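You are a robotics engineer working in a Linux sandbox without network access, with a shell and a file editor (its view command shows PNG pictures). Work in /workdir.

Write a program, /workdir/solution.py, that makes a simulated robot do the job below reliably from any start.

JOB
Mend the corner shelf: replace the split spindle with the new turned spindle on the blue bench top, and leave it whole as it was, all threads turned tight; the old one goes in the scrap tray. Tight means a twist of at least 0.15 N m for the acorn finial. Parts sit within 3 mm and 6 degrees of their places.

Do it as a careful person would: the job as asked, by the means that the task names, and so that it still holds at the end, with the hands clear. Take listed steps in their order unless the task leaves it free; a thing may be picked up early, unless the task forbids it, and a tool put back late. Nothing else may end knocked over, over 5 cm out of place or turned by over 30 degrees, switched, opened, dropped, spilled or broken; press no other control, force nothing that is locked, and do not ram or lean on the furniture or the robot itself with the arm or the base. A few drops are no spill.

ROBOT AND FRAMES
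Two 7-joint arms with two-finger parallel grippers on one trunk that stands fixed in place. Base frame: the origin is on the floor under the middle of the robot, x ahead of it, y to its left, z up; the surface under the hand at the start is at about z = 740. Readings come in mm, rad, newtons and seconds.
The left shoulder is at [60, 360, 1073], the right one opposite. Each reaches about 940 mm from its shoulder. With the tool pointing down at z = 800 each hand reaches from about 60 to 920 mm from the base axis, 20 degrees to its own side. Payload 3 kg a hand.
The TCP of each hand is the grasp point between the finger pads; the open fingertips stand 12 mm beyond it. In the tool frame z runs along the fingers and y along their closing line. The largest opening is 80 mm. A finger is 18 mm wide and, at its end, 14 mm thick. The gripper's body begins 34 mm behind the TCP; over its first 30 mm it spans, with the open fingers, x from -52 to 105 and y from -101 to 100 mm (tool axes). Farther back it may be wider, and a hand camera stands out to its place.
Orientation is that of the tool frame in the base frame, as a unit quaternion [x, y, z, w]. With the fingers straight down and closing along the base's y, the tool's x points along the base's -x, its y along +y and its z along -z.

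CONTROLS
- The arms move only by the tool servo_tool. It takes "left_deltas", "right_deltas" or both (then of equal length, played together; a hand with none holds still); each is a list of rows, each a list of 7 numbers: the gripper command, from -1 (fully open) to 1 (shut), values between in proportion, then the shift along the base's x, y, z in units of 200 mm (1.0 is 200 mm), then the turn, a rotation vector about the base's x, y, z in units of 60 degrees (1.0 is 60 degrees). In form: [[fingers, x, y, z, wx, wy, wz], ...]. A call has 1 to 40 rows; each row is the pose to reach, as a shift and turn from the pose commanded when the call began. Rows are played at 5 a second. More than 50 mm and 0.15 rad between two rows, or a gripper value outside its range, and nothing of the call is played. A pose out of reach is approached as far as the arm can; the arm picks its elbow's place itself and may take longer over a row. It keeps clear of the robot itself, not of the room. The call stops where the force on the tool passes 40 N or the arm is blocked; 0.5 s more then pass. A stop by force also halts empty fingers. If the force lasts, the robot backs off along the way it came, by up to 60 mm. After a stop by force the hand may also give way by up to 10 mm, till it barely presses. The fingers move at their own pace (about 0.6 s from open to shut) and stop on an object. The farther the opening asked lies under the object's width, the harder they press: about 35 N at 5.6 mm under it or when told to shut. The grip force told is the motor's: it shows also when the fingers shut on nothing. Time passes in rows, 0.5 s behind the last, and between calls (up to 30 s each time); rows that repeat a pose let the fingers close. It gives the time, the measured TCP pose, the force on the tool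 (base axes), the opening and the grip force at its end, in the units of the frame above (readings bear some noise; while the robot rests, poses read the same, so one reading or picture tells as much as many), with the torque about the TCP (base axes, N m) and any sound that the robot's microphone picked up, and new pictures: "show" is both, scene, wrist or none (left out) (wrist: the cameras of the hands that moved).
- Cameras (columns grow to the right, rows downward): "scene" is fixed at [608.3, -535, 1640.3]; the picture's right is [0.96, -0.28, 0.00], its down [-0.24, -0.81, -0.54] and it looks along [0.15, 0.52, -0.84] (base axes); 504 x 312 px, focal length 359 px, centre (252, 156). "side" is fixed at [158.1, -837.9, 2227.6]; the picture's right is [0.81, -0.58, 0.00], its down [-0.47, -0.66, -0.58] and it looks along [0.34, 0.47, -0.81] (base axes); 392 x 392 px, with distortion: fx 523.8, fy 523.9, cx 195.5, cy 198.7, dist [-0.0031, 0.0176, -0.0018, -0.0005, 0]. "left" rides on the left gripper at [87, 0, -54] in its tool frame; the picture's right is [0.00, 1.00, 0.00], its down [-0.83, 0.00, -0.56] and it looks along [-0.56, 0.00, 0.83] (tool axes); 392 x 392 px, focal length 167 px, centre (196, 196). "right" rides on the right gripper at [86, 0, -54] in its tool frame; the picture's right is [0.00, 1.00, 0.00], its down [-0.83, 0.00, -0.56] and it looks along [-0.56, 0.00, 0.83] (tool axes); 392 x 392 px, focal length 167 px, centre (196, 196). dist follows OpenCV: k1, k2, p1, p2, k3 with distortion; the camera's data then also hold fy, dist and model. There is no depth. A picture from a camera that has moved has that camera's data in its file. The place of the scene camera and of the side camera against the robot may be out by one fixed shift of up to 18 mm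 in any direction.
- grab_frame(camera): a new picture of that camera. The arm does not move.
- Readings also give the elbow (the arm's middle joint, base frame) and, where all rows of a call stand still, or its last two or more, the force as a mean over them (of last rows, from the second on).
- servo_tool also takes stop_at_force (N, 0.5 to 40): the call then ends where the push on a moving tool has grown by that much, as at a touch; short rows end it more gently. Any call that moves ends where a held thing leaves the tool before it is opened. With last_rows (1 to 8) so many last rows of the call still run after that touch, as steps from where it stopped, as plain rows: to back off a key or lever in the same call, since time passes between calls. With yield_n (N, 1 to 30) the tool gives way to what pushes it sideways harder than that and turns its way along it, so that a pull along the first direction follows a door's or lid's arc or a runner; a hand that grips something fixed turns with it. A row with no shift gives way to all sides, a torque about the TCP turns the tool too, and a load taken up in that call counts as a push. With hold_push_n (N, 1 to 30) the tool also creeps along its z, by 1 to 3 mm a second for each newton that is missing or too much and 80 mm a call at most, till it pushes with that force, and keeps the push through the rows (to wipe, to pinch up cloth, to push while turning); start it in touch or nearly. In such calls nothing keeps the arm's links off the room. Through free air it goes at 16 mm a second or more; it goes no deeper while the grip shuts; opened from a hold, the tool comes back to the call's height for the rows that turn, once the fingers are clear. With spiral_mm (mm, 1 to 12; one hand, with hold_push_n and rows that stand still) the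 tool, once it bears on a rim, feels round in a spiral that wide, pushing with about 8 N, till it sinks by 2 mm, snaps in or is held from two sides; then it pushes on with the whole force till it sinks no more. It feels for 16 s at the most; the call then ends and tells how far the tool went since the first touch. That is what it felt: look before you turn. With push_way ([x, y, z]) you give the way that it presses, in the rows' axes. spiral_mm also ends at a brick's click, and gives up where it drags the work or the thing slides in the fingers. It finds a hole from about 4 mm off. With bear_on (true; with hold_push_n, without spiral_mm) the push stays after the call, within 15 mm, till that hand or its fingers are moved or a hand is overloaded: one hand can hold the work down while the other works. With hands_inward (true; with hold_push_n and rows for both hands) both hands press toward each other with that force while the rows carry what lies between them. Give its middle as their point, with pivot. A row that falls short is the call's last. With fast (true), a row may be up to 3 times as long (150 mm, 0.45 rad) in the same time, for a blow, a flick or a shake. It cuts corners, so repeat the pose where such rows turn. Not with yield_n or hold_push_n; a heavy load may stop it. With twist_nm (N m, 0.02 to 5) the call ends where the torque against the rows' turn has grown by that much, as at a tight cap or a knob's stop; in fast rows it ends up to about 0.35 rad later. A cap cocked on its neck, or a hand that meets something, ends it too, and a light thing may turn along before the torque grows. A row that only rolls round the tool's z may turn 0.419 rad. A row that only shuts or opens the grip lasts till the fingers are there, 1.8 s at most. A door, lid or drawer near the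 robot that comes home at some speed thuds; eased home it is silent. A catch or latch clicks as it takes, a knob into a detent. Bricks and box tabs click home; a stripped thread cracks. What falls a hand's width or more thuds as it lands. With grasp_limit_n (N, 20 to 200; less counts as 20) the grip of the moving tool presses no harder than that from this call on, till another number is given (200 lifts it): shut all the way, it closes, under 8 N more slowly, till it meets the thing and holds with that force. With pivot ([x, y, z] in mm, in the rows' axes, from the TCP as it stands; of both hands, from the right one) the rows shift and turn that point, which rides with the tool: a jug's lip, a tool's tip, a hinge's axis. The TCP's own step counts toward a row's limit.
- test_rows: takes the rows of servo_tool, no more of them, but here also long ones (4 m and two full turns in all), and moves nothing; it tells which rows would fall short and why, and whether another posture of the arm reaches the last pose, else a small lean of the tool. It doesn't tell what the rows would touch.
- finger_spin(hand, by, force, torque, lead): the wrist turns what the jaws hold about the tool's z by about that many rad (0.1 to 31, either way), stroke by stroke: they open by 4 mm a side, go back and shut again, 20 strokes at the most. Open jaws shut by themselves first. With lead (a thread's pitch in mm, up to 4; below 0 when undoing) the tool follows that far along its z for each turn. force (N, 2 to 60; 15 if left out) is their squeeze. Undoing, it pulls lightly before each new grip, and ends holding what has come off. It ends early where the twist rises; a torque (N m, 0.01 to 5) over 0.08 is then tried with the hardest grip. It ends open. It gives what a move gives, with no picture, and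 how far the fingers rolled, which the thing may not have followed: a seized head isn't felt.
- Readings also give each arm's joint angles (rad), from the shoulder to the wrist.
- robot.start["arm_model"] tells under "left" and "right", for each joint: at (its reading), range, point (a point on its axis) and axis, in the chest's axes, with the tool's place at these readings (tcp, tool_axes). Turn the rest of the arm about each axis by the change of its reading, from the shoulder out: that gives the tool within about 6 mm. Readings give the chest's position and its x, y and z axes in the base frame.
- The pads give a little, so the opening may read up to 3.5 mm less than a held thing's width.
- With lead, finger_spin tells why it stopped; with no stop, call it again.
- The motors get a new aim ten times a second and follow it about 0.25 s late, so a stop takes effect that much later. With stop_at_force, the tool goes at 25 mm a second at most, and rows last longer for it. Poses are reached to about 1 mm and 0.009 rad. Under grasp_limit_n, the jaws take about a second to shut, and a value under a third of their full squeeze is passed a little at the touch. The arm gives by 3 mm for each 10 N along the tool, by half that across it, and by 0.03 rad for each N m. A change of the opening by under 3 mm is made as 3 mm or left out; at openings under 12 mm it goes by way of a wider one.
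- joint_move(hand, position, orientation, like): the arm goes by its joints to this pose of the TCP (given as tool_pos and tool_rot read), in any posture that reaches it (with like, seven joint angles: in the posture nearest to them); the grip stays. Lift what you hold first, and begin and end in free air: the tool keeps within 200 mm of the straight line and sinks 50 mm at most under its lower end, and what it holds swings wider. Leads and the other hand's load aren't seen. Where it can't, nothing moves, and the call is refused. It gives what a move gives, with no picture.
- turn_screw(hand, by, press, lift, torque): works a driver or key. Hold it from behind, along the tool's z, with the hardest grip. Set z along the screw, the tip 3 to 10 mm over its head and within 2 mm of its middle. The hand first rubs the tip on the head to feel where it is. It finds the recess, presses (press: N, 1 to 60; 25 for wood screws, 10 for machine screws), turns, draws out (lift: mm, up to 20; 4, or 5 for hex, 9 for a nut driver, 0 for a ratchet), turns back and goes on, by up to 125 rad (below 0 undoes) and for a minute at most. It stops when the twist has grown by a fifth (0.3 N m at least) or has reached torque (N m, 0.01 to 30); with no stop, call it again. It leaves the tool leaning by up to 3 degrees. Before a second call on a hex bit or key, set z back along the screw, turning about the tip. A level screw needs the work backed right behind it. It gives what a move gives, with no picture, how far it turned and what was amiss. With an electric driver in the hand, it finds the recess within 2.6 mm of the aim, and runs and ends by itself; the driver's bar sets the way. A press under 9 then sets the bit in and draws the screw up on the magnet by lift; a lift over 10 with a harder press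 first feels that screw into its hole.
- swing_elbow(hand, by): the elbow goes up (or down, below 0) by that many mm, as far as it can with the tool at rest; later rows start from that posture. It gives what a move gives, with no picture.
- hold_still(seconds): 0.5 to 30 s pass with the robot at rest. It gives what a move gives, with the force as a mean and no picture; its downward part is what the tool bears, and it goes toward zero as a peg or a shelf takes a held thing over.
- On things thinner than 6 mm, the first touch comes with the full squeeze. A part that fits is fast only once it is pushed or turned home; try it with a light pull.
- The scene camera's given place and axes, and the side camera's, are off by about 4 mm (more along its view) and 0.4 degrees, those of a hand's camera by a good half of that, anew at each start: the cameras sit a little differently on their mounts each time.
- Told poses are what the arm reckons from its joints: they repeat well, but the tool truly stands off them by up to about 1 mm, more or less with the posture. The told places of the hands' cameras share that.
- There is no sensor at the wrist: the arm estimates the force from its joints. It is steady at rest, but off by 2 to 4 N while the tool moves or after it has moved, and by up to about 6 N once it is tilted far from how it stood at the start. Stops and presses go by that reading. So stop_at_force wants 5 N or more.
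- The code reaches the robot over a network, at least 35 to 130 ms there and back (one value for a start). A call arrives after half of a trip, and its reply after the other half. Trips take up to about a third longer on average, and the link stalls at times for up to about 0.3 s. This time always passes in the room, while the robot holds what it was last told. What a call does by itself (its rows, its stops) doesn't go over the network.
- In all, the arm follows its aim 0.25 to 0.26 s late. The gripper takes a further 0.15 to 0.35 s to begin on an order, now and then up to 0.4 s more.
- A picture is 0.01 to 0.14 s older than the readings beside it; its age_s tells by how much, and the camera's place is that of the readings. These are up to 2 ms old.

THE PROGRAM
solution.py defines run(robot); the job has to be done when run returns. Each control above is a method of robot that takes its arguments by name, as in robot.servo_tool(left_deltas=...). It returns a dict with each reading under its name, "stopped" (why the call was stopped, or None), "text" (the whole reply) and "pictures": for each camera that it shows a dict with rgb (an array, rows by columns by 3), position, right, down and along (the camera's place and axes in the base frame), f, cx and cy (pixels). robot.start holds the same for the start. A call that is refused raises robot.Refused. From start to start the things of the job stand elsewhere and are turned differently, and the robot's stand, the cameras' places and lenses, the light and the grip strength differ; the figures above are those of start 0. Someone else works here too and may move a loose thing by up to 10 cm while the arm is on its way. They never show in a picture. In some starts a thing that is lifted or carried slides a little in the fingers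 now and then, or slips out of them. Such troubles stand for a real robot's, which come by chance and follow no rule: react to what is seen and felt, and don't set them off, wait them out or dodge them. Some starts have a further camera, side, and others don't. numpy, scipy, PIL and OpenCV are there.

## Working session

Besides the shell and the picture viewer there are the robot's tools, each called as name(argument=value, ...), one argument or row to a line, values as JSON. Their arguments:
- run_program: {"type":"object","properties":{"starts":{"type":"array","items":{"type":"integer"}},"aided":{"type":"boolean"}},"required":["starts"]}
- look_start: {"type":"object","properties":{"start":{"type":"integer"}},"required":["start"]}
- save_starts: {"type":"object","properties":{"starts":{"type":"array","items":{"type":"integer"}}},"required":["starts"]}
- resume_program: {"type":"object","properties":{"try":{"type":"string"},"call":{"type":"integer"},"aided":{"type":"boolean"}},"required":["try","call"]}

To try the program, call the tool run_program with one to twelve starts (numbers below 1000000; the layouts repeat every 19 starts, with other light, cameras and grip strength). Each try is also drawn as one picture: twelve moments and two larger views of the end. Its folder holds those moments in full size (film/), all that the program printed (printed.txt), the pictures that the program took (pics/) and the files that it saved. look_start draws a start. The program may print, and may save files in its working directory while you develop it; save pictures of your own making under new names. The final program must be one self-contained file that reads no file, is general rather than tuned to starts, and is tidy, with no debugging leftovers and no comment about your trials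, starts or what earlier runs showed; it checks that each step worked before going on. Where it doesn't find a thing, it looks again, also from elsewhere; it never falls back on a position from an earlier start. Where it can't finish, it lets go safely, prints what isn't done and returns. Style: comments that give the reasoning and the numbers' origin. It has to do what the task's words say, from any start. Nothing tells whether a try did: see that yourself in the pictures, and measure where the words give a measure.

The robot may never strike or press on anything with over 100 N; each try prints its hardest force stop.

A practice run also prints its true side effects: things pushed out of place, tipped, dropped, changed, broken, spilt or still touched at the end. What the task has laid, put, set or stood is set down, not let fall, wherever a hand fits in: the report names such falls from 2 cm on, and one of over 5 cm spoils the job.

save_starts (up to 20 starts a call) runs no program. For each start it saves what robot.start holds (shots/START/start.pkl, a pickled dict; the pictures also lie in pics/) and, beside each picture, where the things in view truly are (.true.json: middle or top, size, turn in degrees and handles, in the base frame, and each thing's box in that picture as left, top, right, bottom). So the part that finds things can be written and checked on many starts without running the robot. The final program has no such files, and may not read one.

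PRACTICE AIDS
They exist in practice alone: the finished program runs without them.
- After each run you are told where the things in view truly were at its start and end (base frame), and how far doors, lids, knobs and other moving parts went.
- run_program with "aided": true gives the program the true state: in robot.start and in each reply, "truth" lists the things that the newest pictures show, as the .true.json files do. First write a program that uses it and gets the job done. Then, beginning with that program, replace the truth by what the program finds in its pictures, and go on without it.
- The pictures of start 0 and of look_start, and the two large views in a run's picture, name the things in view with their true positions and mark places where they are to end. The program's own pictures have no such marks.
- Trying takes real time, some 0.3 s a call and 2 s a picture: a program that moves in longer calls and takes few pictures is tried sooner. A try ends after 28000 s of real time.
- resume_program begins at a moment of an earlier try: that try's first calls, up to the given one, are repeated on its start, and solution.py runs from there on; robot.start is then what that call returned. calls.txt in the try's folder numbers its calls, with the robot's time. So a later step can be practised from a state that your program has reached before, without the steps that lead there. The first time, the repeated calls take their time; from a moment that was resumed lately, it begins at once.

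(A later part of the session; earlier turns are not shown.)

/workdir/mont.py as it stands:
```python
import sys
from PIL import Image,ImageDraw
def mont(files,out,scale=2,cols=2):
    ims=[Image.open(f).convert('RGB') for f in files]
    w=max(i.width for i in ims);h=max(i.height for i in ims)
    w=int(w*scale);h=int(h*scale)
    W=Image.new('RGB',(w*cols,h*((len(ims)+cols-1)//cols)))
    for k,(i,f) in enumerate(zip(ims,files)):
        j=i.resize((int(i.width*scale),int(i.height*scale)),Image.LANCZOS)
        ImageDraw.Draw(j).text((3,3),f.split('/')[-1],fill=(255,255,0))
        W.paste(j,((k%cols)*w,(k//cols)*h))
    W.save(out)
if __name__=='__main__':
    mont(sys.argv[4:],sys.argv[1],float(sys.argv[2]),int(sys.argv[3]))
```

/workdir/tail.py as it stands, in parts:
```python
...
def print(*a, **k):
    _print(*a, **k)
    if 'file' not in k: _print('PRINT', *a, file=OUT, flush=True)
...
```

```bash
cd /workdir; sed -n 44,140p runs/059_start507/out.txt | cut -c1-230
```

```text
   .34 53s r 1 [566.7, -386.6, 857.7] q3 0.225 q7 1.915 F [2.3, 0.1, -2.3] w 24.7 33.2 {'grasp_limit_n': 200} 
   .35 59s r 29 [566.7, -386.8, 859.0] q3 0.223 q7 1.918 F [0.9, 0.0, 0.5] w 35.8 0.0 {'grasp_limit_n': 200} 
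   .36 67s r 29 [567.5, -386.6, 859.7] q3 0.22 q7 1.902 F [0.9, 0.6, -0.6] w 36.0 0.0 {'grasp_limit_n': 20} 
   .37 74s r 29 [567.4, -386.2, 860.6] q3 0.222 q7 1.902 F [0.3, -0.2, -2.4] w 36.2 0.1 {'grasp_limit_n': 20} 
   .38 82s r 29 [567.2, -387.2, 861.3] q3 0.201 q7 1.904 F [0.5, -0.4, -0.2] w 35.9 0.1 {'grasp_limit_n': 20} 
   .39 89s r 29 [567.1, -387.0, 862.3] q3 0.208 q7 1.906 F [-0.3, 0.2, -2.1] w 36.0 0.1 {'grasp_limit_n': 20} 
   .40 96s r 29 [566.4, -386.2, 862.9] q3 0.187 q7 1.888 F [0.1, -0.1, -1.1] w 36.4 0.1 {'grasp_limit_n': 20} 
   .41 104s r 29 [567.8, -387.0, 864.1] q3 0.213 q7 1.897 F [1.0, -1.1, -1.4] w 35.8 0.0 {'grasp_limit_n': 20} 
   .42 108s r 15 [567.3, -387.0, 864.6] q3 1.084 q7 -3.033 F [2.9, 1.0, -1.6] w 25.0 18.7 {'grasp_limit_n': 20} 
   .43 109s r 1 [567.3, -386.8, 864.6] q3 1.084 q7 -3.033 F [2.9, 1.0, -1.6] w 24.8 32.5 {'grasp_limit_n': 200} 
FORCED DROP first finial
   .44 110s r 2 [567.3, -386.7, 873.4] q3 1.115 q7 -3.049 F [-0.4, 0.8, -1.7] w 24.8 32.4  
   .45 112s r 1 [567.3, -386.9, 873.1] q3 1.115 q7 -3.049 F [-0.1, 0.5, -1.6] w 32.8 0.1 {'grasp_limit_n': 200} 
   .46 113s r 5 [567.4, -386.9, 922.7] q3 1.311 q7 -3.138 F [1.3, 0.3, -1.1] w 32.8 0.0  
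PRINT Trying to take off the first finial: the first finial slipped
   .47 118s r 22 [545.0, -364.8, 1100.1] q3 2.313 q7 -0.459 F [1.1, 0.5, -0.8] w 32.8 0.1  
   .48 120s r 6 [539.8, -359.7, 1140.1] q3 2.395 q7 0.202 F [-0.4, -1.2, -0.4] w 32.8 0.0  
   .49 125s r 0 [540.3, -359.6, 1140.3] q3 -0.209 q7 0.044 F [1.2, 1.5, -1.2] w 32.8 0.1 {'position': [540, np.float64(-360.0), 1140], 'orientation': [0, 1, 0, 0], 'like': [0, -0.5, 0, 2.3, 0, 1.2, 0]} 
   .50 127s r 0 [369.4, -359.8, 1200.2] q3 0.002 q7 0.003 F [2.2, 1.2, -0.8] w 32.8 0.0 {'position': [370, np.float64(-360.0), 1200], 'orientation': [0, 1, 0, 0], 'like': [0, -0.5, 0, 2.3, 0, 1.2, 0]} 
   .51 128s r 1 [369.7, -360.0, 1199.9] q3 0.002 q7 0.003 F [2.3, 1.4, -1.8] w 80.0 0.0 {'grasp_limit_n': 200} 
   .52 132s r 14 [569.0, -361.8, 899.7] q3 0.25 q7 1.658 F [0.2, 0.4, -0.9] w 80.0 0.0  
   .54 135s r 13 [542.2, -385.9, 900.6] q3 0.337 q7 0.035 F [0.1, 1.4, -1.0] w 80.0 0.1  
   .56 138s r 13 [566.2, -412.0, 899.9] q3 0.417 q7 -1.536 F [0.5, 0.4, -0.2] w 80.0 0.0  
   .58 142s r 13 [591.9, -387.8, 900.2] q3 0.66 q7 -2.955 F [0.1, 0.4, -2.0] w 80.0 0.1  
  fit@53  shelf 0.91 [ 641.32 -203.6   740.    158.08] err [ 0.67 -0.09  0.03] 
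  fit@53  block 0.9 [ 615.53 -460.16  740.    -89.98] err (array([ 0.53, -0.16,  0.  ]), 'tilt', 0.0, 0) 
  hunt@53 first finial 0.97 [ 567.51 -386.29  844.29 -166.72] err (array([ 0.6 , -0.33,  0.29]), 'tilt', 0.3, 0) 5s
   .60 148s r 2 [591.7, -388.1, 905.6] q3 0.667 q7 -2.964 F [0.1, 0.8, -2.0] w 80.0 0.1  
   .61 153s r 22 [577.3, -386.6, 910.0] q3 0.295 q7 -0.152 F [1.3, 0.2, -2.1] w 80.0 0.0  
   .62 157s r 17 [568.5, -386.4, 911.3] q3 0.091 q7 1.925 F [1.1, -0.5, -1.3] w 80.0 0.0  
  fit@63  shelf 0.98 [ 641.27 -203.92  740.    157.91] err [ 0.52 -0.16 -0.14] 
   .64 158s r 1 [568.5, -386.4, 911.2] q3 0.091 q7 1.923 F [1.2, -0.4, -1.3] w 47.0 0.1 {'grasp_limit_n': 200} 
   .65 161s r 10 [568.0, -386.3, 864.1] q3 0.152 q7 1.96 F [1.7, -0.5, -1.4] w 47.0 0.0 {'stop_at_force': 6} 
   .66 162s r 2 [566.9, -386.9, 864.2] q3 0.15 q7 1.967 F [1.5, -0.6, -1.0] w 47.0 0.0  
   .67 163s r 2 [566.6, -386.1, 863.1] q3 0.15 q7 1.969 F [2.0, -0.2, -0.7] w 47.0 0.1  
   .68 164s r 2 [566.5, -386.3, 864.2] q3 0.157 q7 1.95 F [1.5, -0.1, -0.7] w 47.0 0.0  
   .69 164s r 1 [566.8, -386.9, 864.1] q3 0.162 q7 1.908 F [-0.8, -0.7, -1.2] w 47.0 0.1  
   .70 166s r 1 [567.4, -386.4, 864.2] q3 0.161 q7 1.909 F [-1.2, -0.5, -1.7] w 24.2 33.4 {'grasp_limit_n': 200} 
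   .71 169s r 29 [567.6, -385.5, 865.3] q3 1.002 q7 -3.058 F [1.3, -0.3, 0.0] w 0.0 25.3 {'grasp_limit_n': 200} stopped in row 15 (right hand): the held thing left the tool; the commanded pose is now the measured one
PRINT Trying to take off the first finial: a finial can't be turned
   .72 171s r 3 [567.5, -385.9, 906.1] q3 1.157 q7 -3.154 F [0.3, 1.0, -2.5] w 36.0 0.1  
   .73 176s r 22 [567.6, -385.9, 909.1] q3 0.663 q7 -0.483 F [1.0, 1.5, -1.4] w 36.0 0.0  
   .74 180s r 20 [567.0, -386.4, 911.6] q3 0.412 q7 1.981 F [1.2, 0.2, -0.8] w 36.0 0.0  
  fit@75  shelf 0.32 [ 620.05 -202.22  740.    164.29] err [  6.8  -12.24   6.59] 
   .76 185s r 18 [402.6, -289.7, 1140.5] q3 0.218 q7 -0.14 F [0.8, -0.7, -2.0] w 36.0 0.1  
  search@77 shelf 0.92 [ 618.64 -199.36  740.    157.68] err [ 0.75  0.13 -0.02]
   .78 190s r 18 [543.4, -381.2, 911.2] q3 0.518 q7 1.957 F [0.4, 0.4, -1.2] w 36.0 0.0  
  fit@79  shelf 0.96 [ 618.84 -199.25  740.    157.64] err [ 0.92  0.31 -0.06] 
   .80 191s r 1 [543.3, -381.1, 911.3] q3 0.52 q7 1.957 F [0.5, 0.5, -1.2] w 47.0 0.0 {'grasp_limit_n': 200} 
   .81 194s r 10 [543.4, -381.1, 864.1] q3 0.468 q7 2.044 F [1.1, -0.8, -0.2] w 47.0 0.0 {'stop_at_force': 6} 
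   .82 195s r 2 [543.4, -381.1, 864.2] q3 0.468 q7 2.044 F [1.1, -0.8, -0.3] w 47.0 0.2  
   .83 196s r 2 [543.9, -381.8, 863.0] q3 0.466 q7 2.044 F [0.0, 0.9, -0.5] w 47.0 0.1  
   .84 197s r 2 [543.7, -381.7, 864.5] q3 0.463 q7 2.056 F [0.2, 1.2, -1.6] w 47.0 0.1  
   .85 198s r 1 [543.9, -381.8, 864.6] q3 0.48 q7 1.911 F [0.9, 0.8, -1.1] w 47.0 0.2  
   .86 199s r 1 [543.8, -381.8, 864.6] q3 0.478 q7 1.913 F [0.7, 1.1, -1.3] w 24.7 33.3 {'grasp_limit_n': 200} 
   .87 206s r 29 [543.0, -381.1, 865.1] q3 0.503 q7 1.932 F [1.6, 1.3, -0.9] w 36.2 0.1 {'grasp_limit_n': 200} 
   .88 210s r 15 [543.0, -381.0, 865.6] q3 1.299 q7 -2.929 F [0.0, 2.4, 0.0] w 24.5 17.4 {'grasp_limit_n': 20} 
   .89 212s r 1 [543.3, -381.6, 865.6] q3 1.297 q7 -2.93 F [-0.3, 0.4, -0.8] w 24.2 32.2 {'grasp_limit_n': 200} 
   .90 213s r 4 [543.5, -381.5, 877.6] q3 1.34 q7 -2.946 F [0.4, 0.6, -2.6] w 24.2 31.6  
  inhand@91 acorn finial [-9.2 -0.4  2.6] tilt 0
  fit@91  shelf 1.0 [ 605.85 -201.    739.87  158.88] err [ 0.32 -0.24  0.02] 
  fit@91 held acorn 0.35 [ 0.39  0.07 17.07] err (array([8.95, 3.64, 4.53]), 'tilt', 0.3, 0) 
  fit@91 held acorn 0.73 [ 0.28 -0.5  12.69] err (array([8.66, 4.15, 8.91]), 'tilt', 0.4, 0) 
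  fit@91 held acorn 0.31 [ 0.35 -0.34 16.41] err (array([8.76, 4.02, 5.19]), 'tilt', 0.4, 0) 
  fit@91 held acorn 0.34 [ 0.38  0.09 17.02] err (array([8.95, 3.63, 4.58]), 'tilt', 0.3, 0) 
  fit@91 held acorn 0.34 [ 0.38  0.09 17.04] err (array([8.96, 3.62, 4.56]), 'tilt', 0.3, 0) 
  fit@91 held acorn 0.35 [ 0.43  0.18 17.14] err (array([9.02, 3.56, 4.46]), 'tilt', 0.3, 0) 
  fit@91 held acorn 0.14 [ 0.32  0.02 22.05] err (array([ 8.9 ,  3.66, -0.45]), 'tilt', 0.4, 0) 
  fit@91 held acorn 0.15 [ 0.29  0.26 22.11] err (array([ 8.99,  3.43, -0.51]), 'tilt', 0.4, 0) 
  fit@91 held acorn 0.15 [ 0.29  0.24 22.11] err (array([ 8.99,  3.45, -0.51]), 'tilt', 0.4, 0) 
  fit@91 held acorn 0.0 [ 0.42 -0.04 32.21] err (array([  8.96,   3.7 , -10.61]), 'tilt', 0.3, 0) 
   .92 215s r 4 [543.3, -381.2, 898.2] q3 1.414 q7 -2.971 F [1.2, 1.6, -2.4] w 24.2 31.8  
   .93 216s r 2 [543.5, -381.3, 914.6] q3 1.473 q7 -2.99 F [0.5, 0.7, -2.3] w 24.2 31.9  
   .94 217s r 3 [552.7, -412.9, 914.3] q3 1.429 q7 -2.878 F [-0.3, 0.5, -3.2] w 24.2 32.5  
   .95 219s r 8 [644.7, -187.5, 915.3] q3 1.196 q7 -2.742 F [0.3, -0.2, -0.3] w 24.2 32.0  
   .96 221s r 5 [625.3, -49.8, 914.7] q3 1.091 q7 -2.14 F [0.5, 0.0, -1.8] w 24.2 32.1  
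  inhand@97 acorn finial [-10.3  -0.8   2.6] tilt 1
  fit@97 held acorn 0.73 [ 0.28 -0.59 12.86] err (array([10.66, -0.22,  8.85]), 'tilt', 0.3, 1) 
  fit@97 held acorn 0.73 [ 0.34 -0.66 12.75] err (array([10.74, -0.16,  8.95]), 'tilt', 0.2, 1) 
  fit@97 held acorn 0.73 [ 0.32 -0.66 12.79] err (array([10.71, -0.15,  8.91]), 'tilt', 0.2, 1) 
  fit@97 held acorn 0.73 [ 0.27 -0.66 12.87] err (array([10.66, -0.15,  8.84]), 'tilt', 0.2, 1) 
  fit@97 held acorn 0.73 [ 0.21 -0.64 12.94] err (array([10.61, -0.17,  8.76]), 'tilt', 0.2, 1) 
  fit@97 held acorn 0.73 [ 0.18 -0.67 13.  ] err (array([10.59, -0.14,  8.7 ]), 'tilt', 0.2, 1) 
  fit@97 held acorn 0.73 [ 0.16 -0.7  13.03] err (array([10.57, -0.12,  8.68]), 'tilt', 0.2, 1) 
  fit@97 held acorn 0.31 [ 0.19 -0.54 17.99] err (array([10.63, -0.27,  3.72]), 'tilt', 0.3, 1) 
  fit@97 held acorn 0.29 [ 0.19 -0.58 18.01] err (array([10.61, -0.23,  3.69]), 'tilt', 0.3, 1) 
  fit@97 held acorn 0.0 [ 0.14 -0.47 24.68] err (array([10.65, -0.32, -2.98]), 'tilt', 0.3, 1) 
   .98 228s r 9 [625.5, -50.6, 765.1] q3 0.866 q7 -2.065 F [2.3, 1.3, -2.3] w 24.2 32.1 {'stop_at_force': 15} 
   .99 230s r 7 [626.0, -50.7, 761.1] q3 0.859 q7 -2.066 F [2.1, -0.3, -1.2] w 23.8 30.6 {'stop_at_force': 6} stopped in row 5 (right hand): the force on the tool changed by as much as was asked; the commanded pose now lies on the
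   .100 231s r 5 [625.7, -50.3, 761.1] q3 0.859 q7 -2.065 F [1.9, 0.0, -0.6] w 23.8 30.2 {'stop_at_force': 6} stopped in row 3 (right hand): the force on the tool changed by as much as was asked; the commanded pose now lies on the
PRINT Trying to take off the first finial: something is in the way of the first finial
   .101 233s r 8 [625.4, -50.1, 915.1] q3 1.079 q7 -2.15 F [0.9, 0.4, -1.2] w 23.8 29.9  
  inhand@102 acorn finial [-11.4  -0.1   2.1] tilt 1
  fit@102 held acorn 0.79 [ 0.27 -0.37 11.54] err (array([11.81,  0.3 ,  9.56]), 'tilt', 0.4, 1) 
  fit@102 held acorn 0.85 [ 0.3  -0.32 11.41] err (array([11.85,  0.25,  9.69]), 'tilt', 0.5, 1) 
  fit@102 held acorn 0.85 [ 0.28 -0.3  11.45] err (array([11.83,  0.23,  9.64]), 'tilt', 0.5, 1) 
  fit@102 held acorn 0.89 [ 0.25 -0.2  11.47] err (array([11.81,  0.13,  9.63]), 'tilt', 0.5, 1) 
```

```bash
cd /workdir; sed -n 448,566p runs/059_start504/out.txt | cut -c1-200
```

```text
STEP 9 call 334 real 785: fit the new spindle
   .335 727s r 12 [664.2, -309.7, 869.3] q3 0.71 q7 -2.878 F [1.3, 1.5, 1.3] w 36.0 0.0  
  fit@336  block 0.99 [ 665.7  -308.96  740.    -89.87] err (array([0.7 , 1.04, 0.  ]), 'tilt', 0.0, 0) 
   .337 729s r 2 [665.9, -308.4, 854.3] q3 0.689 q7 -2.868 F [0.7, 0.8, 1.3] w 36.0 0.1  
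  fit@338  block 0.96 [ 665.98 -308.97  740.    -89.85] err (array([0.98, 1.03, 0.  ]), 'tilt', 0.0, 0) 
   .339 730s r 1 [665.8, -308.3, 854.1] q3 0.689 q7 -2.868 F [0.9, 1.0, 1.2] w 36.0 0.0 {'grasp_limit_n': 200} 
   .340 732s r 10 [666.0, -308.3, 807.3] q3 0.62 q7 -2.826 F [0.7, 0.2, 0.2] w 36.0 0.1 {'stop_at_force': 6} 
   .341 733s r 2 [665.8, -309.3, 807.2] q3 0.62 q7 -2.827 F [1.1, 0.2, -0.3] w 36.0 0.1  
   .342 734s r 2 [665.8, -309.3, 807.2] q3 0.62 q7 -2.827 F [1.1, 0.2, -0.2] w 36.0 0.2  
   .343 735s r 2 [666.0, -308.7, 806.9] q3 0.611 q7 -2.813 F [1.2, 0.1, 0.0] w 36.0 0.1  
   .344 737s r 1 [666.0, -308.7, 806.9] q3 0.611 q7 -2.813 F [1.3, 0.1, 0.0] w 13.6 33.9 {'grasp_limit_n': 200} 
FORCED DROP new spindle
   .345 737s r 1 [666.0, -308.9, 810.5] q3 0.62 q7 -2.82 F [0.9, -0.6, -1.0] w 13.6 34.1  
   .346 739s r 1 [666.1, -308.9, 810.5] q3 0.623 q7 -2.827 F [0.4, 1.0, -0.3] w 21.6 0.1 {'grasp_limit_n': 200} 
   .347 740s r 5 [666.0, -308.9, 860.1] q3 0.696 q7 -2.873 F [0.7, -0.2, 0.7] w 21.6 0.0  
PRINT Trying to fit the new spindle: the new spindle slipped
   .348 741s r 2 [665.9, -308.8, 869.7] q3 0.709 q7 -2.883 F [-0.9, 1.0, 0.5] w 21.6 0.1  
   .349 742s r 1 [665.9, -308.8, 869.6] q3 0.709 q7 -2.883 F [-0.9, 0.9, 0.6] w 80.0 0.1 {'grasp_limit_n': 200} 
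   .350 744s r 2 [691.4, -307.0, 889.9] q3 0.696 q7 -2.82 F [-0.7, 0.1, 0.0] w 80.0 0.1  
   .352 747s r 13 [668.3, -334.2, 890.1] q3 0.428 q7 -1.429 F [2.1, -0.7, 1.0] w 80.0 0.1  
   .354 750s r 13 [640.7, -310.2, 889.9] q3 0.18 q7 0.061 F [0.2, 0.2, 1.1] w 80.0 0.1  
   .356 754s r 13 [663.6, -284.1, 889.5] q3 -0.077 q7 1.588 F [0.3, -1.4, -0.5] w 80.0 0.1  
  fit@351  block 0.93 [ 665.54 -308.98  740.    -89.89] err (array([0.54, 1.02, 0.  ]), 'tilt', 0.0, 0) 
  fit@351  rail 0.94 [ 693.09 -174.1   740.   -179.84] err (array([0.09, 0.9 , 0.  ]), 'tilt', 0.0, 0) 
  fit@351  rail 0.94 [ 482.29 -278.18  740.    -29.34] err (array([ 0.04, -0.16,  0.  ]), 'tilt', 0.0, 0) 
  fit@351  acorn 0.0 [ 475.53 -174.32  740.   -173.79] err (array([0.53, 0.68, 0.  ]), 'tilt', 0.0, 0) 
  hunt@351 new spindle 0.97 [ 665.34 -309.29  750.48  -98.22] err (array([ 0.32,  0.62, -0.52]), 'tilt', 0.1, 0) 6s
   .358 761s r 2 [665.5, -309.0, 870.0] q3 -0.063 q7 1.628 F [0.2, -0.7, 0.6] w 80.0 0.2  
  fit@359  block 0.99 [ 665.1  -309.17  740.    -89.77] err (array([0.1 , 0.83, 0.  ]), 'tilt', 0.0, 0) 
   .360 762s r 2 [665.2, -309.1, 854.6] q3 -0.063 q7 1.627 F [0.4, 0.0, 0.1] w 80.0 0.0  
  fit@361  block 0.99 [ 665.16 -308.82  740.    -89.79] err (array([0.16, 1.18, 0.  ]), 'tilt', 0.0, 0) 
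   .362 764s r 1 [665.2, -309.2, 854.6] q3 -0.058 q7 1.618 F [0.1, 0.7, 0.3] w 36.8 0.0 {'grasp_limit_n': 200} 
   .363 766s r 10 [665.4, -309.6, 806.6] q3 -0.054 q7 1.609 F [-0.4, -0.4, 0.0] w 36.8 0.0 {'stop_at_force': 6} 
   .364 768s r 2 [665.4, -308.4, 807.6] q3 -0.063 q7 1.628 F [0.2, 0.8, -0.2] w 36.8 0.0  
   .365 768s r 2 [664.3, -309.0, 806.6] q3 -0.054 q7 1.611 F [0.0, 0.8, 0.1] w 36.8 0.0  
   .366 770s r 2 [665.2, -308.6, 807.3] q3 -0.058 q7 1.616 F [-0.6, 0.1, 0.0] w 36.8 0.1  
   .367 771s r 1 [665.3, -308.7, 807.5] q3 -0.058 q7 1.616 F [-0.7, 0.1, 0.1] w 13.6 34.0 {'grasp_limit_n': 200} 
   .368 772s r 4 [665.4, -308.8, 819.1] q3 -0.061 q7 1.616 F [0.4, -1.0, -0.8] w 13.6 34.2  
  inhand@369 turned spindle [-1.2 -0.3 18.1] tilt 1
  fit@369 held spindle 0.96 [-0.7   0.01 56.38] err (array([ 0.28,  0.78, -0.28]), 'tilt', 0.7, 1) 
   .370 774s r 4 [665.6, -308.8, 839.5] q3 -0.065 q7 1.618 F [0.3, 0.0, 0.7] w 13.6 34.1  
   .371 776s r 5 [665.3, -308.7, 927.8] q3 -0.082 q7 1.627 F [0.9, 1.1, -0.5] w 13.6 33.8  
   .372 777s r 12 [665.7, -308.4, 927.0] q3 0.01 q7 0.984 F [-0.8, -0.5, 1.5] w 0.0 26.8  heard: thud | stopped in row 6 (right hand): the held thing left the tool; the commanded pose is now the measu
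PRINT Trying to fit the new spindle: the new spindle slipped out of the fingers
   .373 778s r 1 [665.7, -308.5, 927.1] q3 0.01 q7 0.984 F [-0.5, -0.6, 1.6] w 22.0 0.0 {'grasp_limit_n': 200} 
   .374 780s r 1 [665.7, -308.5, 927.1] q3 0.01 q7 0.984 F [-0.5, -0.6, 1.6] w 80.0 0.0 {'grasp_limit_n': 200} 
   .375 782s r 6 [664.1, -283.5, 889.9] q3 -0.07 q7 1.583 F [-0.5, 0.2, -0.2] w 80.0 0.0  
   .377 785s r 13 [640.5, -311.2, 889.8] q3 0.166 q7 0.056 F [0.2, -0.5, 0.2] w 80.0 0.1  
   .379 788s r 13 [668.0, -333.8, 890.1] q3 0.393 q7 -1.443 F [-0.7, 0.1, 0.7] w 80.0 0.0  
   .381 792s r 13 [691.2, -306.9, 890.5] q3 0.684 q7 -2.834 F [0.3, -0.4, 0.3] w 80.0 0.0  
  fit@376  block 0.92 [ 665.32 -309.13  740.    -89.83] err (array([ 0.32, -0.13,  0.  ]), 'tilt', 0.0, 0) 
  fit@376  rail 0.95 [ 693.06 -174.31  740.   -179.88] err (array([0.06, 0.69, 0.  ]), 'tilt', 0.0, 0) 
  fit@376  rail 0.96 [ 482.16 -278.13  740.    -29.37] err (array([-0.09, -0.11,  0.  ]), 'tilt', 0.0, 0) 
  fit@376  acorn 1.0 [ 474.73 -175.69  740.   -173.42] err (array([-0.27, -0.69,  0.  ]), 'tilt', 0.0, 0) 
  hunt@376 new spindle 0.98 [ 665.03 -308.82  750.49  -89.59] err (array([-0.02,  0.16, -0.51]), 'tilt', 0.1, 0) 6s
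   .383 800s r 2 [665.4, -308.7, 868.6] q3 0.693 q7 -2.89 F [1.1, 0.7, 0.4] w 80.0 0.1  
  fit@384  block 0.99 [ 665.35 -308.71  740.    -89.68] err (array([0.35, 0.29, 0.  ]), 'tilt', 0.0, 0) 
   .385 801s r 2 [665.3, -308.3, 854.7] q3 0.67 q7 -2.873 F [-0.1, 0.2, 0.3] w 80.0 0.1  
  fit@386  block 0.97 [ 665.52 -308.43  740.    -89.69] err (array([0.52, 0.57, 0.  ]), 'tilt', 0.0, 0) 
   .387 803s r 1 [665.2, -308.3, 854.7] q3 0.67 q7 -2.873 F [0.1, 0.3, 0.5] w 36.8 0.0 {'grasp_limit_n': 200} 
   .388 806s r 10 [665.0, -308.5, 807.7] q3 0.602 q7 -2.831 F [-0.2, 1.0, 2.8] w 36.8 0.1 {'stop_at_force': 6} 
   .389 807s r 2 [664.9, -308.9, 806.6] q3 0.6 q7 -2.829 F [-0.6, 0.5, 2.4] w 36.8 0.1  
   .390 808s r 2 [666.3, -308.1, 806.5] q3 0.606 q7 -2.843 F [-0.9, 0.0, 1.7] w 36.8 0.0  
   .391 809s r 2 [665.4, -308.2, 807.6] q3 0.599 q7 -2.824 F [-1.1, 0.0, 0.8] w 36.8 0.0  
   .392 810s r 1 [665.5, -308.5, 807.6] q3 0.597 q7 -2.822 F [-1.1, -0.6, 1.4] w 13.6 34.4 {'grasp_limit_n': 200} 
   .393 811s r 4 [665.2, -307.8, 819.2] q3 0.618 q7 -2.838 F [0.1, -0.6, 0.6] w 13.6 33.8  
  inhand@394 turned spindle [-0.3  0.1 18.2] tilt 1
  fit@394 held spindle 0.9 [-0.31 -0.34 56.72] err (array([ 0.11,  0.49, -0.52]), 'tilt', 0.3, 1) 
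   .395 813s r 4 [665.6, -308.0, 839.4] q3 0.648 q7 -2.857 F [-0.8, 0.4, -0.6] w 13.6 33.4  
   .396 815s r 5 [665.1, -307.9, 928.0] q3 0.766 q7 -2.946 F [-1.1, 0.4, 0.3] w 13.6 34.4  
   .397 816s r 3 [666.1, -308.0, 928.1] q3 0.808 q7 -3.176 F [0.1, 1.0, -0.7] w 13.6 34.2  
   .398 818s r 8 [651.1, -53.0, 926.5] q3 0.843 q7 -3.136 F [-0.4, 2.0, 2.0] w 13.6 33.9  
   .399 820s r 8 [506.5, 139.8, 928.6] q3 0.89 q7 -2.964 F [-0.3, -1.2, 1.2] w 13.6 34.3  
   .400 822s r 4 [411.7, 69.5, 927.7] q3 1.086 q7 -2.925 F [0.3, 0.6, -0.2] w 13.6 33.7  
   .401 823s r 2 [422.7, 53.1, 927.7] q3 1.096 q7 -2.958 F [0.3, 0.2, 0.2] w 13.6 34.3  
  inhand@402 turned spindle [-0.6 -0.6 18.7] tilt 1
  fit@402  shelf 0.9 [ 501.81  113.12  740.   -142.99] err [0.77 0.37 0.08] 
  pinpoint@402 [-0.6  0.4]
  fit@402 held spindle 0.88 [-0.42 -0.1  56.94] err (array([ 0.64,  0.14, -0.24]), 'tilt', 0.1, 1) 
   .403 828s r 6 [422.7, 54.2, 824.9] q3 0.834 q7 -2.798 F [0.2, -0.6, 1.7] w 13.6 33.9 {'stop_at_force': 15} 
  inhand@404 turned spindle [-0.6 -0.5 18.9] tilt 1
  fit@404  shelf 0.69 [ 502.31  112.47  740.   -142.97] err [ 1.31 -0.27  0.1 ] 
   .405 830s r 6 [423.5, 53.9, 927.8] q3 1.096 q7 -2.955 F [-1.1, -0.2, 0.3] w 13.6 33.9  
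   .406 832s r 7 [410.0, 69.7, 1139.9] q3 1.735 q7 -3.135 F [-0.1, -0.3, 0.5] w 13.6 34.2  
   .407 834s r 5 [312.0, -3.6, 1139.9] q3 2.3 q7 -2.819 F [1.3, 0.7, 1.0] w 13.6 34.1  
   .408 836s r 4 [360.5, -90.8, 1139.6] q3 2.302 q7 -2.927 F [-0.7, 2.1, 1.8] w 13.6 33.8  
   .409 840s r 22 [360.2, -89.7, 1140.2] q3 2.546 q7 -0.236 F [1.1, -0.9, -0.1] w 13.6 34.0  
   .410 842s r 5 [359.9, -90.0, 1140.2] q3 2.522 q7 0.323 F [-0.2, 1.1, 0.2] w 13.6 34.5  
  inhand@411 turned spindle [-1.5  0.1 19.2] tilt 0
  search@411 shelf 0.81 [ 502.3   114.84  740.   -143.27] err [ 0.81  2.16 -0.2 ]
   .412 845s r 4 [312.3, -1.7, 1140.2] q3 2.501 q7 0.349 F [0.5, -0.3, -0.6] w 13.6 33.8  
   .413 847s r 5 [411.4, 72.2, 1140.1] q3 2.208 q7 0.024 F [-1.7, -1.2, 1.6] w 13.6 33.8  
   .414 856s r 7 [423.6, 55.0, 927.5] q3 2.311 q7 -0.241 F [1.5, -0.3, 2.7] w 13.6 34.0 {'stop_at_force': 15} 
  inhand@415 turned spindle [-1.2  0.3 18.5] tilt 0
  fit@415  shelf 0.94 [ 501.29  113.88  740.   -142.98] err [0.26 1.13 0.09] 
  pinpoint@415 [0.8 0.2]
  fit@415 held spindle 0.93 [-1.12  0.15 56.31] err (array([-0.38, -0.75,  0.18]), 'tilt', 0.6, 0) 
   .416 860s r 6 [423.7, 55.3, 860.7] q3 2.429 q7 -0.347 F [-1.1, 0.3, 0.7] w 0.0 26.4 {'stop_at_force': 15} stopped in row 4 (right hand): the held thing left the tool; the commanded pose is now the 
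PRINT Trying to fit the new spindle: the new spindle slipped out of the fingers
   .417 861s r 1 [423.7, 55.2, 860.8] q3 2.429 q7 -0.347 F [-1.1, 0.3, 0.6] w 22.0 0.1 {'grasp_limit_n': 200} 
   .418 862s r 2 [423.7, 55.4, 868.9] q3 2.412 q7 -0.337 F [0.0, 0.0, 0.0] w 22.0 0.1  
   .419 866s r 15 [539.7, -360.3, 1140.1] q3 2.154 q7 0.344 F [0.2, 0.0, 0.4] w 22.0 0.0  heard: thud, thud
   .420 871s r 0 [540.3, -359.8, 1139.8] q3 -0.225 q7 0.047 F [-0.7, 0.5, 0.5] w 22.0 0.0 {'position': [540, np.float64(-360.0), 1140], 'orientation': [0, 1, 0, 0], 'like': [0, -0.5, 0, 2.3, 0, 1.2, 0
   .421 872s r 0 [370.1, -360.4, 1199.9] q3 -0.002 q7 0.002 F [0.9, -0.7, 0.4] w 22.0 0.0 {'position': [370, np.float64(-360.0), 1200], 'orientation': [0, 1, 0, 0], 'like': [0, -0.5, 0, 2.3, 0, 1.2, 0
   .422 874s r 1 [370.1, -360.4, 1200.0] q3 -0.002 q7 0.002 F [0.8, -1.0, 0.5] w 80.0 0.1 {'grasp_limit_n': 200} 
   .423 878s r 17 [404.2, 73.0, 890.2] q3 0.579 q7 1.817 F [0.0, 0.4, 0.6] w 80.0 0.0  
   .425 881s r 13 [407.4, 36.3, 889.7] q3 0.86 q7 0.3 F [-0.2, 1.8, 0.9] w 80.0 0.1  
   .427 885s r 13 [442.8, 38.3, 890.3] q3 1.082 q7 -1.122 F [-0.2, -0.4, 0.5] w 80.0 0.0  
   .429 888s r 13 [439.8, 74.3, 890.0] q3 1.225 q7 -2.525 F [0.1, -0.7, 0.4] w 80.0 0.0  
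  fit@424  shelf 0.92 [ 501.31  113.58  740.   -143.  ] err [0.25 0.83 0.07] 
  fit@424  acorn 0.96 [ 399.61 -148.35  740.    -14.18] err (array([0.61, 1.65, 0.  ]), 'tilt', 0.0, 0) 
  fit@424  acorn 0.0 [ 474.73 -175.69  740.   -173.42] err (array([-0.27, -0.69,  0.  ]), 'tilt', 0.0, 0) 
  fit@424  acorn 0.95 [400.06 225.4  740.   137.48] err (array([0.06, 0.4 , 0.  ]), 'tilt', 0.0, 0) 
  hunt@424 new spindle 0.26 [ 422.67   54.18  754.17 -142.44] err (array([-39.17, -28.79,   2.17]), 'tilt', 0.3, 0) 6s
   .431 897s r 7 [504.8, 149.3, 1069.7] q3 1.306 q7 -2.714 F [0.8, 0.2, 0.0] w 80.0 0.0  
   .433 900s r 13 [517.1, -27.0, 1069.7] q3 1.47 q7 -1.51 F [-0.6, 0.5, 0.3] w 80.0 0.2  
   .435 904s r 13 [341.8, -37.7, 1070.4] q3 2.414 q7 0.295 F [-0.2, -0.1, 0.7] w 80.0 0.0  
   .437 907s r 13 [330.2, 137.6, 1069.9] q3 2.443 q7 1.751 F [-1.8, 1.5, 0.5] w 80.0 0.1  
  fit@432  shelf 0.81 [ 501.04  113.84  740.   -142.92] err [0.1  1.08 0.15] 
```

```bash
cd /workdir; ls runs/059_start504 | head -30; ls runs/059_start504/pics | sed -n 1,5p; ls runs/059_start504/pics | grep -E "^4(0|1|2|3)" | head -30; grep -n -E "^ *4(1[4-9]|20)" runs/059_start504/calls.txt | cut -c1-300; cat runs/059_start504/printed.txt | tail -20 | cut -c1-400
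```

```text
calls.txt
film
film.png
fits.pkl
hunts.pkl
log.pkl
out.txt
pics
printed.txt
solution.py
state1.pkl
state10.pkl
state11.pkl
state2.pkl
state3.pkl
state4.pkl
state5.pkl
state6.pkl
state7.pkl
state8.pkl
state9.pkl
000_left.json
000_left.png
000_right.json
000_right.png
000_scene.json
400_right.json
400_right.png
402_right.json
402_right.png
404_right.json
404_right.png
407_right.json
407_right.png
409_right.json
409_right.png
417_right.json
417_right.png
424_right.json
424_right.png
426_right.json
426_right.png
428_right.json
428_right.png
430_right.json
430_right.png
432_right.json
432_right.png
434_right.json
434_right.png
414:414 856.1 s servo_tool
415:415 856.2 s grab_frame
416:416 859.7 s servo_tool
417:417 860.9 s servo_tool
418:418 861.9 s servo_tool
419:419 865.7 s servo_tool
420:420 870.8 s joint_move
(drop first finial) Trying to take off the first finial: the first finial slipped
Trying to take off the first finial: a finial can't be turned
(drop upper rail) Trying to take off the upper rail: the upper rail slipped
(drop lower rail) Trying to take off the lower rail: the lower rail slipped
Trying to take off the lower rail: the lower rail slipped out of the fingers
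Trying to take off the lower rail: the lower rail slipped out of the fingers
(drop split spindle) Trying to put the split spindle in the tray: the split spindle slipped
(drop new spindle) Trying to fit the new spindle: the new spindle slipped
Trying to fit the new spindle: the new spindle slipped out of the fingers
Trying to fit the new spindle: the new spindle slipped out of the fingers
Trying to fit the new spindle: the new spindle can't be found
Trying to fit the new spindle: the new spindle can't be found
Trying to fit the new spindle: the new spindle can't be found
Not done: fit the new spindle; fit the lower rail; fit the upper rail; fit the first finial; fit the corner finial; fit the third finial
```

```bash
cd /workdir; P=runs/059_start504/pics; ls $P | grep png | tr '\n' ' ' | cut -c1-3000 | grep -o -E "(3[5-9]|4[0-4])[0-9]_right.png" | tr '\n' ' '; python mont.py pics/m1.png 1 3 $P/404_right.png $P/417_right.png $P/424_right.png $P/426_right.png $P/428_right.png $P/434_right.png
```

```text
350_right.png 353_right.png 355_right.png 357_right.png 365_right.png 372_right.png 374_right.png 381_right.png 383_right.png 385_right.png 398_right.png 400_right.png 402_right.png 404_right.png 407_right.png 409_right.png 417_right.png 424_right.png 426_right.png 428_right.png 430_right.png 432_right.png 434_right.png 443_right.png 
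```

View /workdir/pics/m1.png

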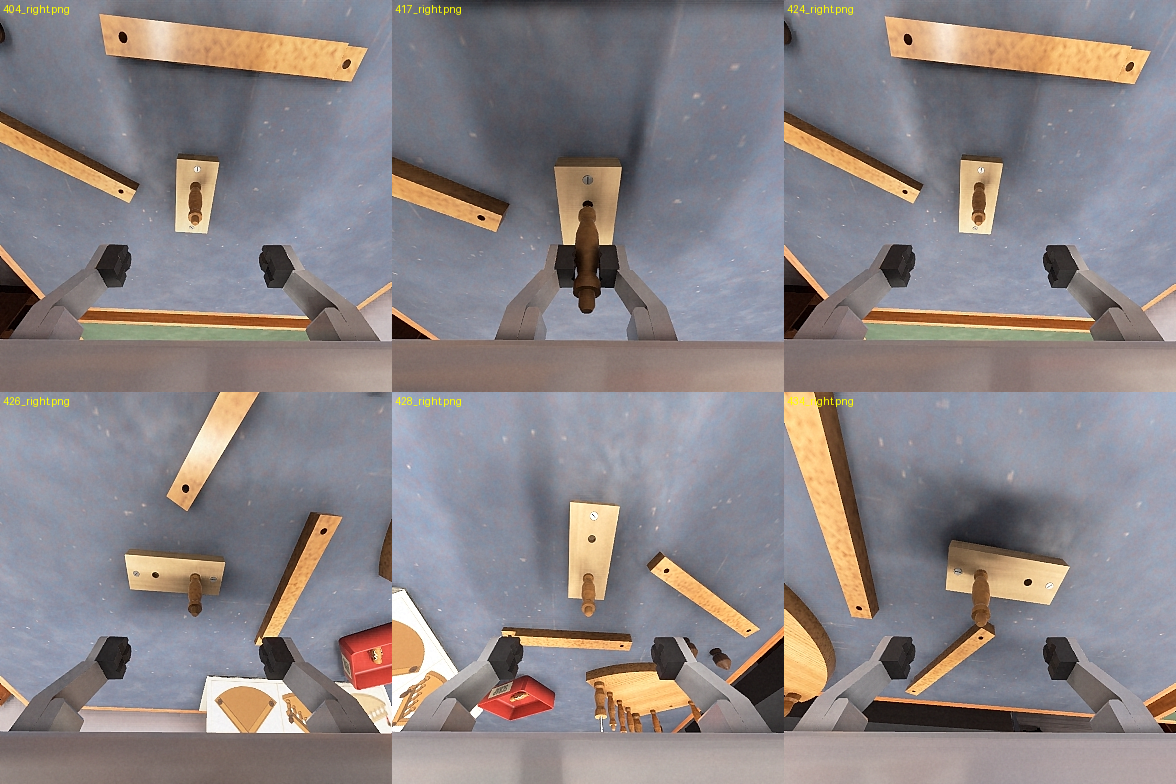

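```bash
cd /workdir; P=runs/059_start504/pics; L=$(ls $P | grep -E "^(4[4-9]|5[0-2])[0-9]_right.png" | head -12); echo $L; python mont.py pics/m1.png 1 4 $(for f in $L; do echo $P/$f; done)
```

```text
443_right.png 451_right.png 453_right.png 460_right.png 465_right.png 474_right.png 476_right.png 478_right.png 480_right.png 483_right.png 485_right.png 487_right.png
```

View /workdir/pics/m1.png

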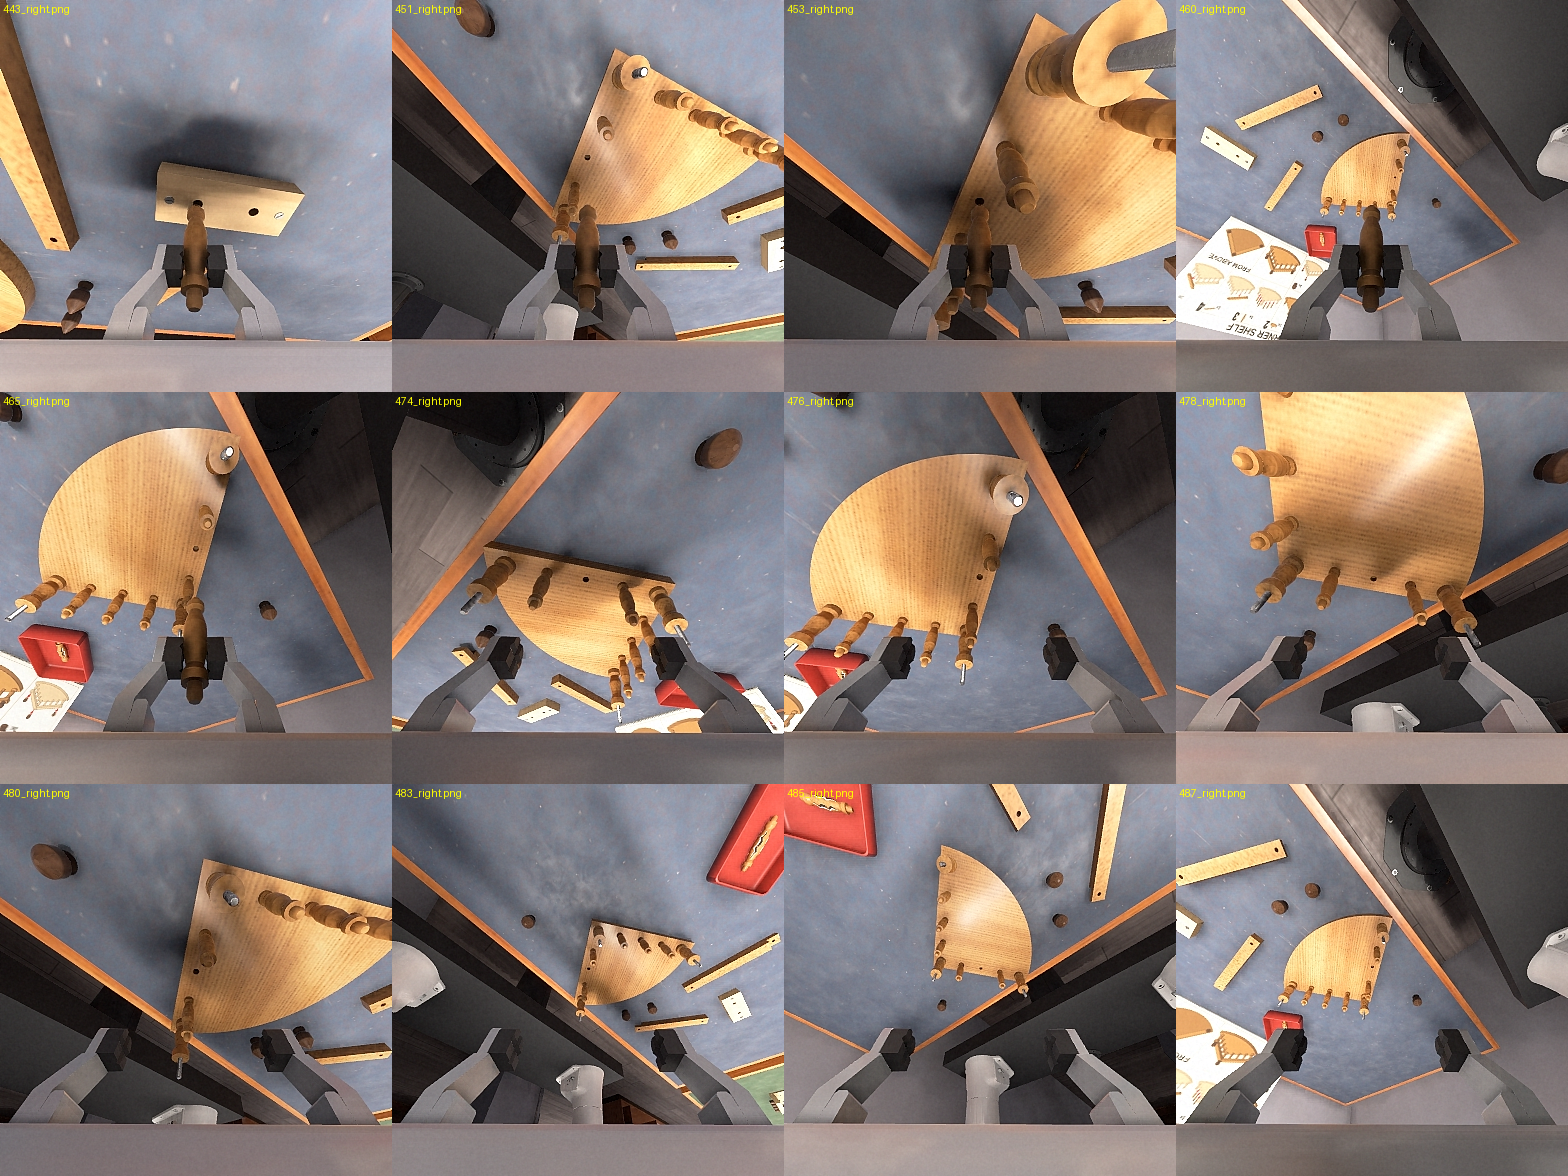

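```bash
cd /workdir; cat > solution.py <<'E'
import numpy as np
def run(robot):
    def show(r):
        T=robot.grab_frame(camera='right').get('truth') or []
        print(r['right_tool_pos'], r['right_ft_force'], r['right_wrist_torque'], r['right_grip_width'], (r['stopped'] or '')[:60], [(t['name'][:8],t['centre']) for t in T if 'centre' in t and ('acorn' in t['name'] and t['centre'][1]<-350 or 'shelf' in t['name'])])
    for k in range(4):
        show(robot.servo_tool(right_deltas=[[1,0,0,1.5/200,0,0,0],[1,0,0,3/200,0,0,0]]))
E
```

```text
(no output)
```

resume_program(
  try="059_start507",
  call=70,
  aided=true,
)

```text
start 507: the program ran to its end; ended at 170 s after 8 calls; force stops 0; side effects: gallery finial3 is still touched; picture: runs/060_start507/film.png
truly, at the start (base frame, mm): galleried corner shelf middle [510.0, -259.0, 793.0], turned 158.0 degrees; turned spindle middle [596.0, -185.0, 790.0], turned 158.0 degrees; turned spindle middle [615.0, -460.0, 789.0], turned -90.0 degrees; turned spindle middle [505.0, -148.0, 790.0], turned 158.0 degrees; turned spindle middle [623.0, -250.0, 790.0], turned 158.0 degrees; turned spindle middle [604.0, -295.0, 790.0], turned 158.0 degrees; turned spindle middle [586.0, -341.0, 790.0], turned 158.0 degrees; lower gallery rail middle [549.0, -166.0, 829.0], turned 158.0 degrees; upper gallery rail middle [604.0, -297.0, 829.0], turned -112.0 degrees; acorn finial middle [642.0, -204.0, 857.0], turned 158.0 degrees; acorn finial middle [460.0, -129.0, 857.0], turned 158.0 degrees; acorn finial middle [567.0, -386.0, 857.0], turned 158.0 degrees; split spindle middle [551.0, -166.0, 790.0], turned 158.0 degrees; scrap tray top [615.0, 130.0, 744.0], turned -90.0 degrees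; scrap tray middle [615.0, 130.0, 757.0], turned -90.0 degrees; shelf leaflet middle [873.0, -259.0, 873.0], turned -91.0 degrees
truly, at the end (base frame, mm): galleried corner shelf middle [509.0, -260.0, 793.0], turned 158.0 degrees; turned spindle middle [595.0, -185.0, 790.0], turned 158.0 degrees; turned spindle middle [615.0, -460.0, 789.0], turned -90.0 degrees; turned spindle middle [503.0, -148.0, 790.0], turned 158.0 degrees; turned spindle middle [622.0, -249.0, 790.0], turned 158.0 degrees; turned spindle middle [604.0, -295.0, 790.0], turned 158.0 degrees; turned spindle middle [585.0, -341.0, 790.0], turned 158.0 degrees; lower gallery rail middle [547.0, -166.0, 829.0], turned 158.0 degrees; upper gallery rail middle [603.0, -297.0, 829.0], turned -112.0 degrees; acorn finial middle [641.0, -204.0, 857.0], turned 158.0 degrees; acorn finial middle [458.0, -130.0, 857.0], turned 158.0 degrees; acorn finial middle [567.0, -386.0, 875.0], turned 111.0 degrees; split spindle middle [549.0, -167.0, 790.0], turned 158.0 degrees; scrap tray top [615.0, 130.0, 744.0], turned -90.0 degrees; shelf leaflet middle [873.0, -259.0, 873.0], turned -91.0 degrees
[567.3, -386.3, 867.6] [0.0, -0.6, -1.0] [-0.12, 0.07, -0.09] 24.2  [('gallerie', [509.0, -260.0, 793.0]), ('acorn fi', [567.0, -386.0, 867.0]), ('shelf le', [873.0, -259.0, 873.0])]
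[567.3, -386.7, 869.7] [0.1, -0.9, -0.8] [-0.02, -0.01, -0.08] 24.2  [('gallerie', [509.0, -260.0, 793.0]), ('acorn fi', [567.0, -386.0, 869.0]), ('shelf le', [873.0, -259.0, 873.0])]
[566.9, -386.3, 873.3] [0.9, -0.9, -0.5] [0.04, 0.21, -0.03] 24.2  [('gallerie', [509.0, -260.0, 793.0]), ('acorn fi', [567.0, -386.0, 872.0]), ('shelf le', [873.0, -259.0, 873.0])]
[567.3, -386.6, 875.9] [0.9, 0.8, -0.9] [-0.15, 0.19, -0.14] 24.2  [('gallerie', [509.0, -260.0, 793.0]), ('acorn fi', [567.0, -386.0, 875.0]), ('shelf le', [873.0, -259.0, 873.0])]
```

```bash
cd /workdir; cat > solution.py <<'E'
import numpy as np
def run(robot):
    def show(r):
        T=robot.grab_frame(camera='right').get('truth') or []
        print(r['right_tool_pos'], r['right_ft_force'], r['right_wrist_torque'][2], r['right_grip_width'], (r['stopped'] or '')[:60], [(t['centre'],t.get('turn',t.get('yaw'))) for t in T if 'centre' in t and ('acorn' in t['name'] and t['centre'][1]<-350 or 'gallerie' in t['name'])])
    for k in range(7):
        show(robot.servo_tool(right_deltas=[[1,0,0,0.06*j/200,0,0,0.38*j/1.047] for j in (1,2)]))
E
```

```text
(no output)
```

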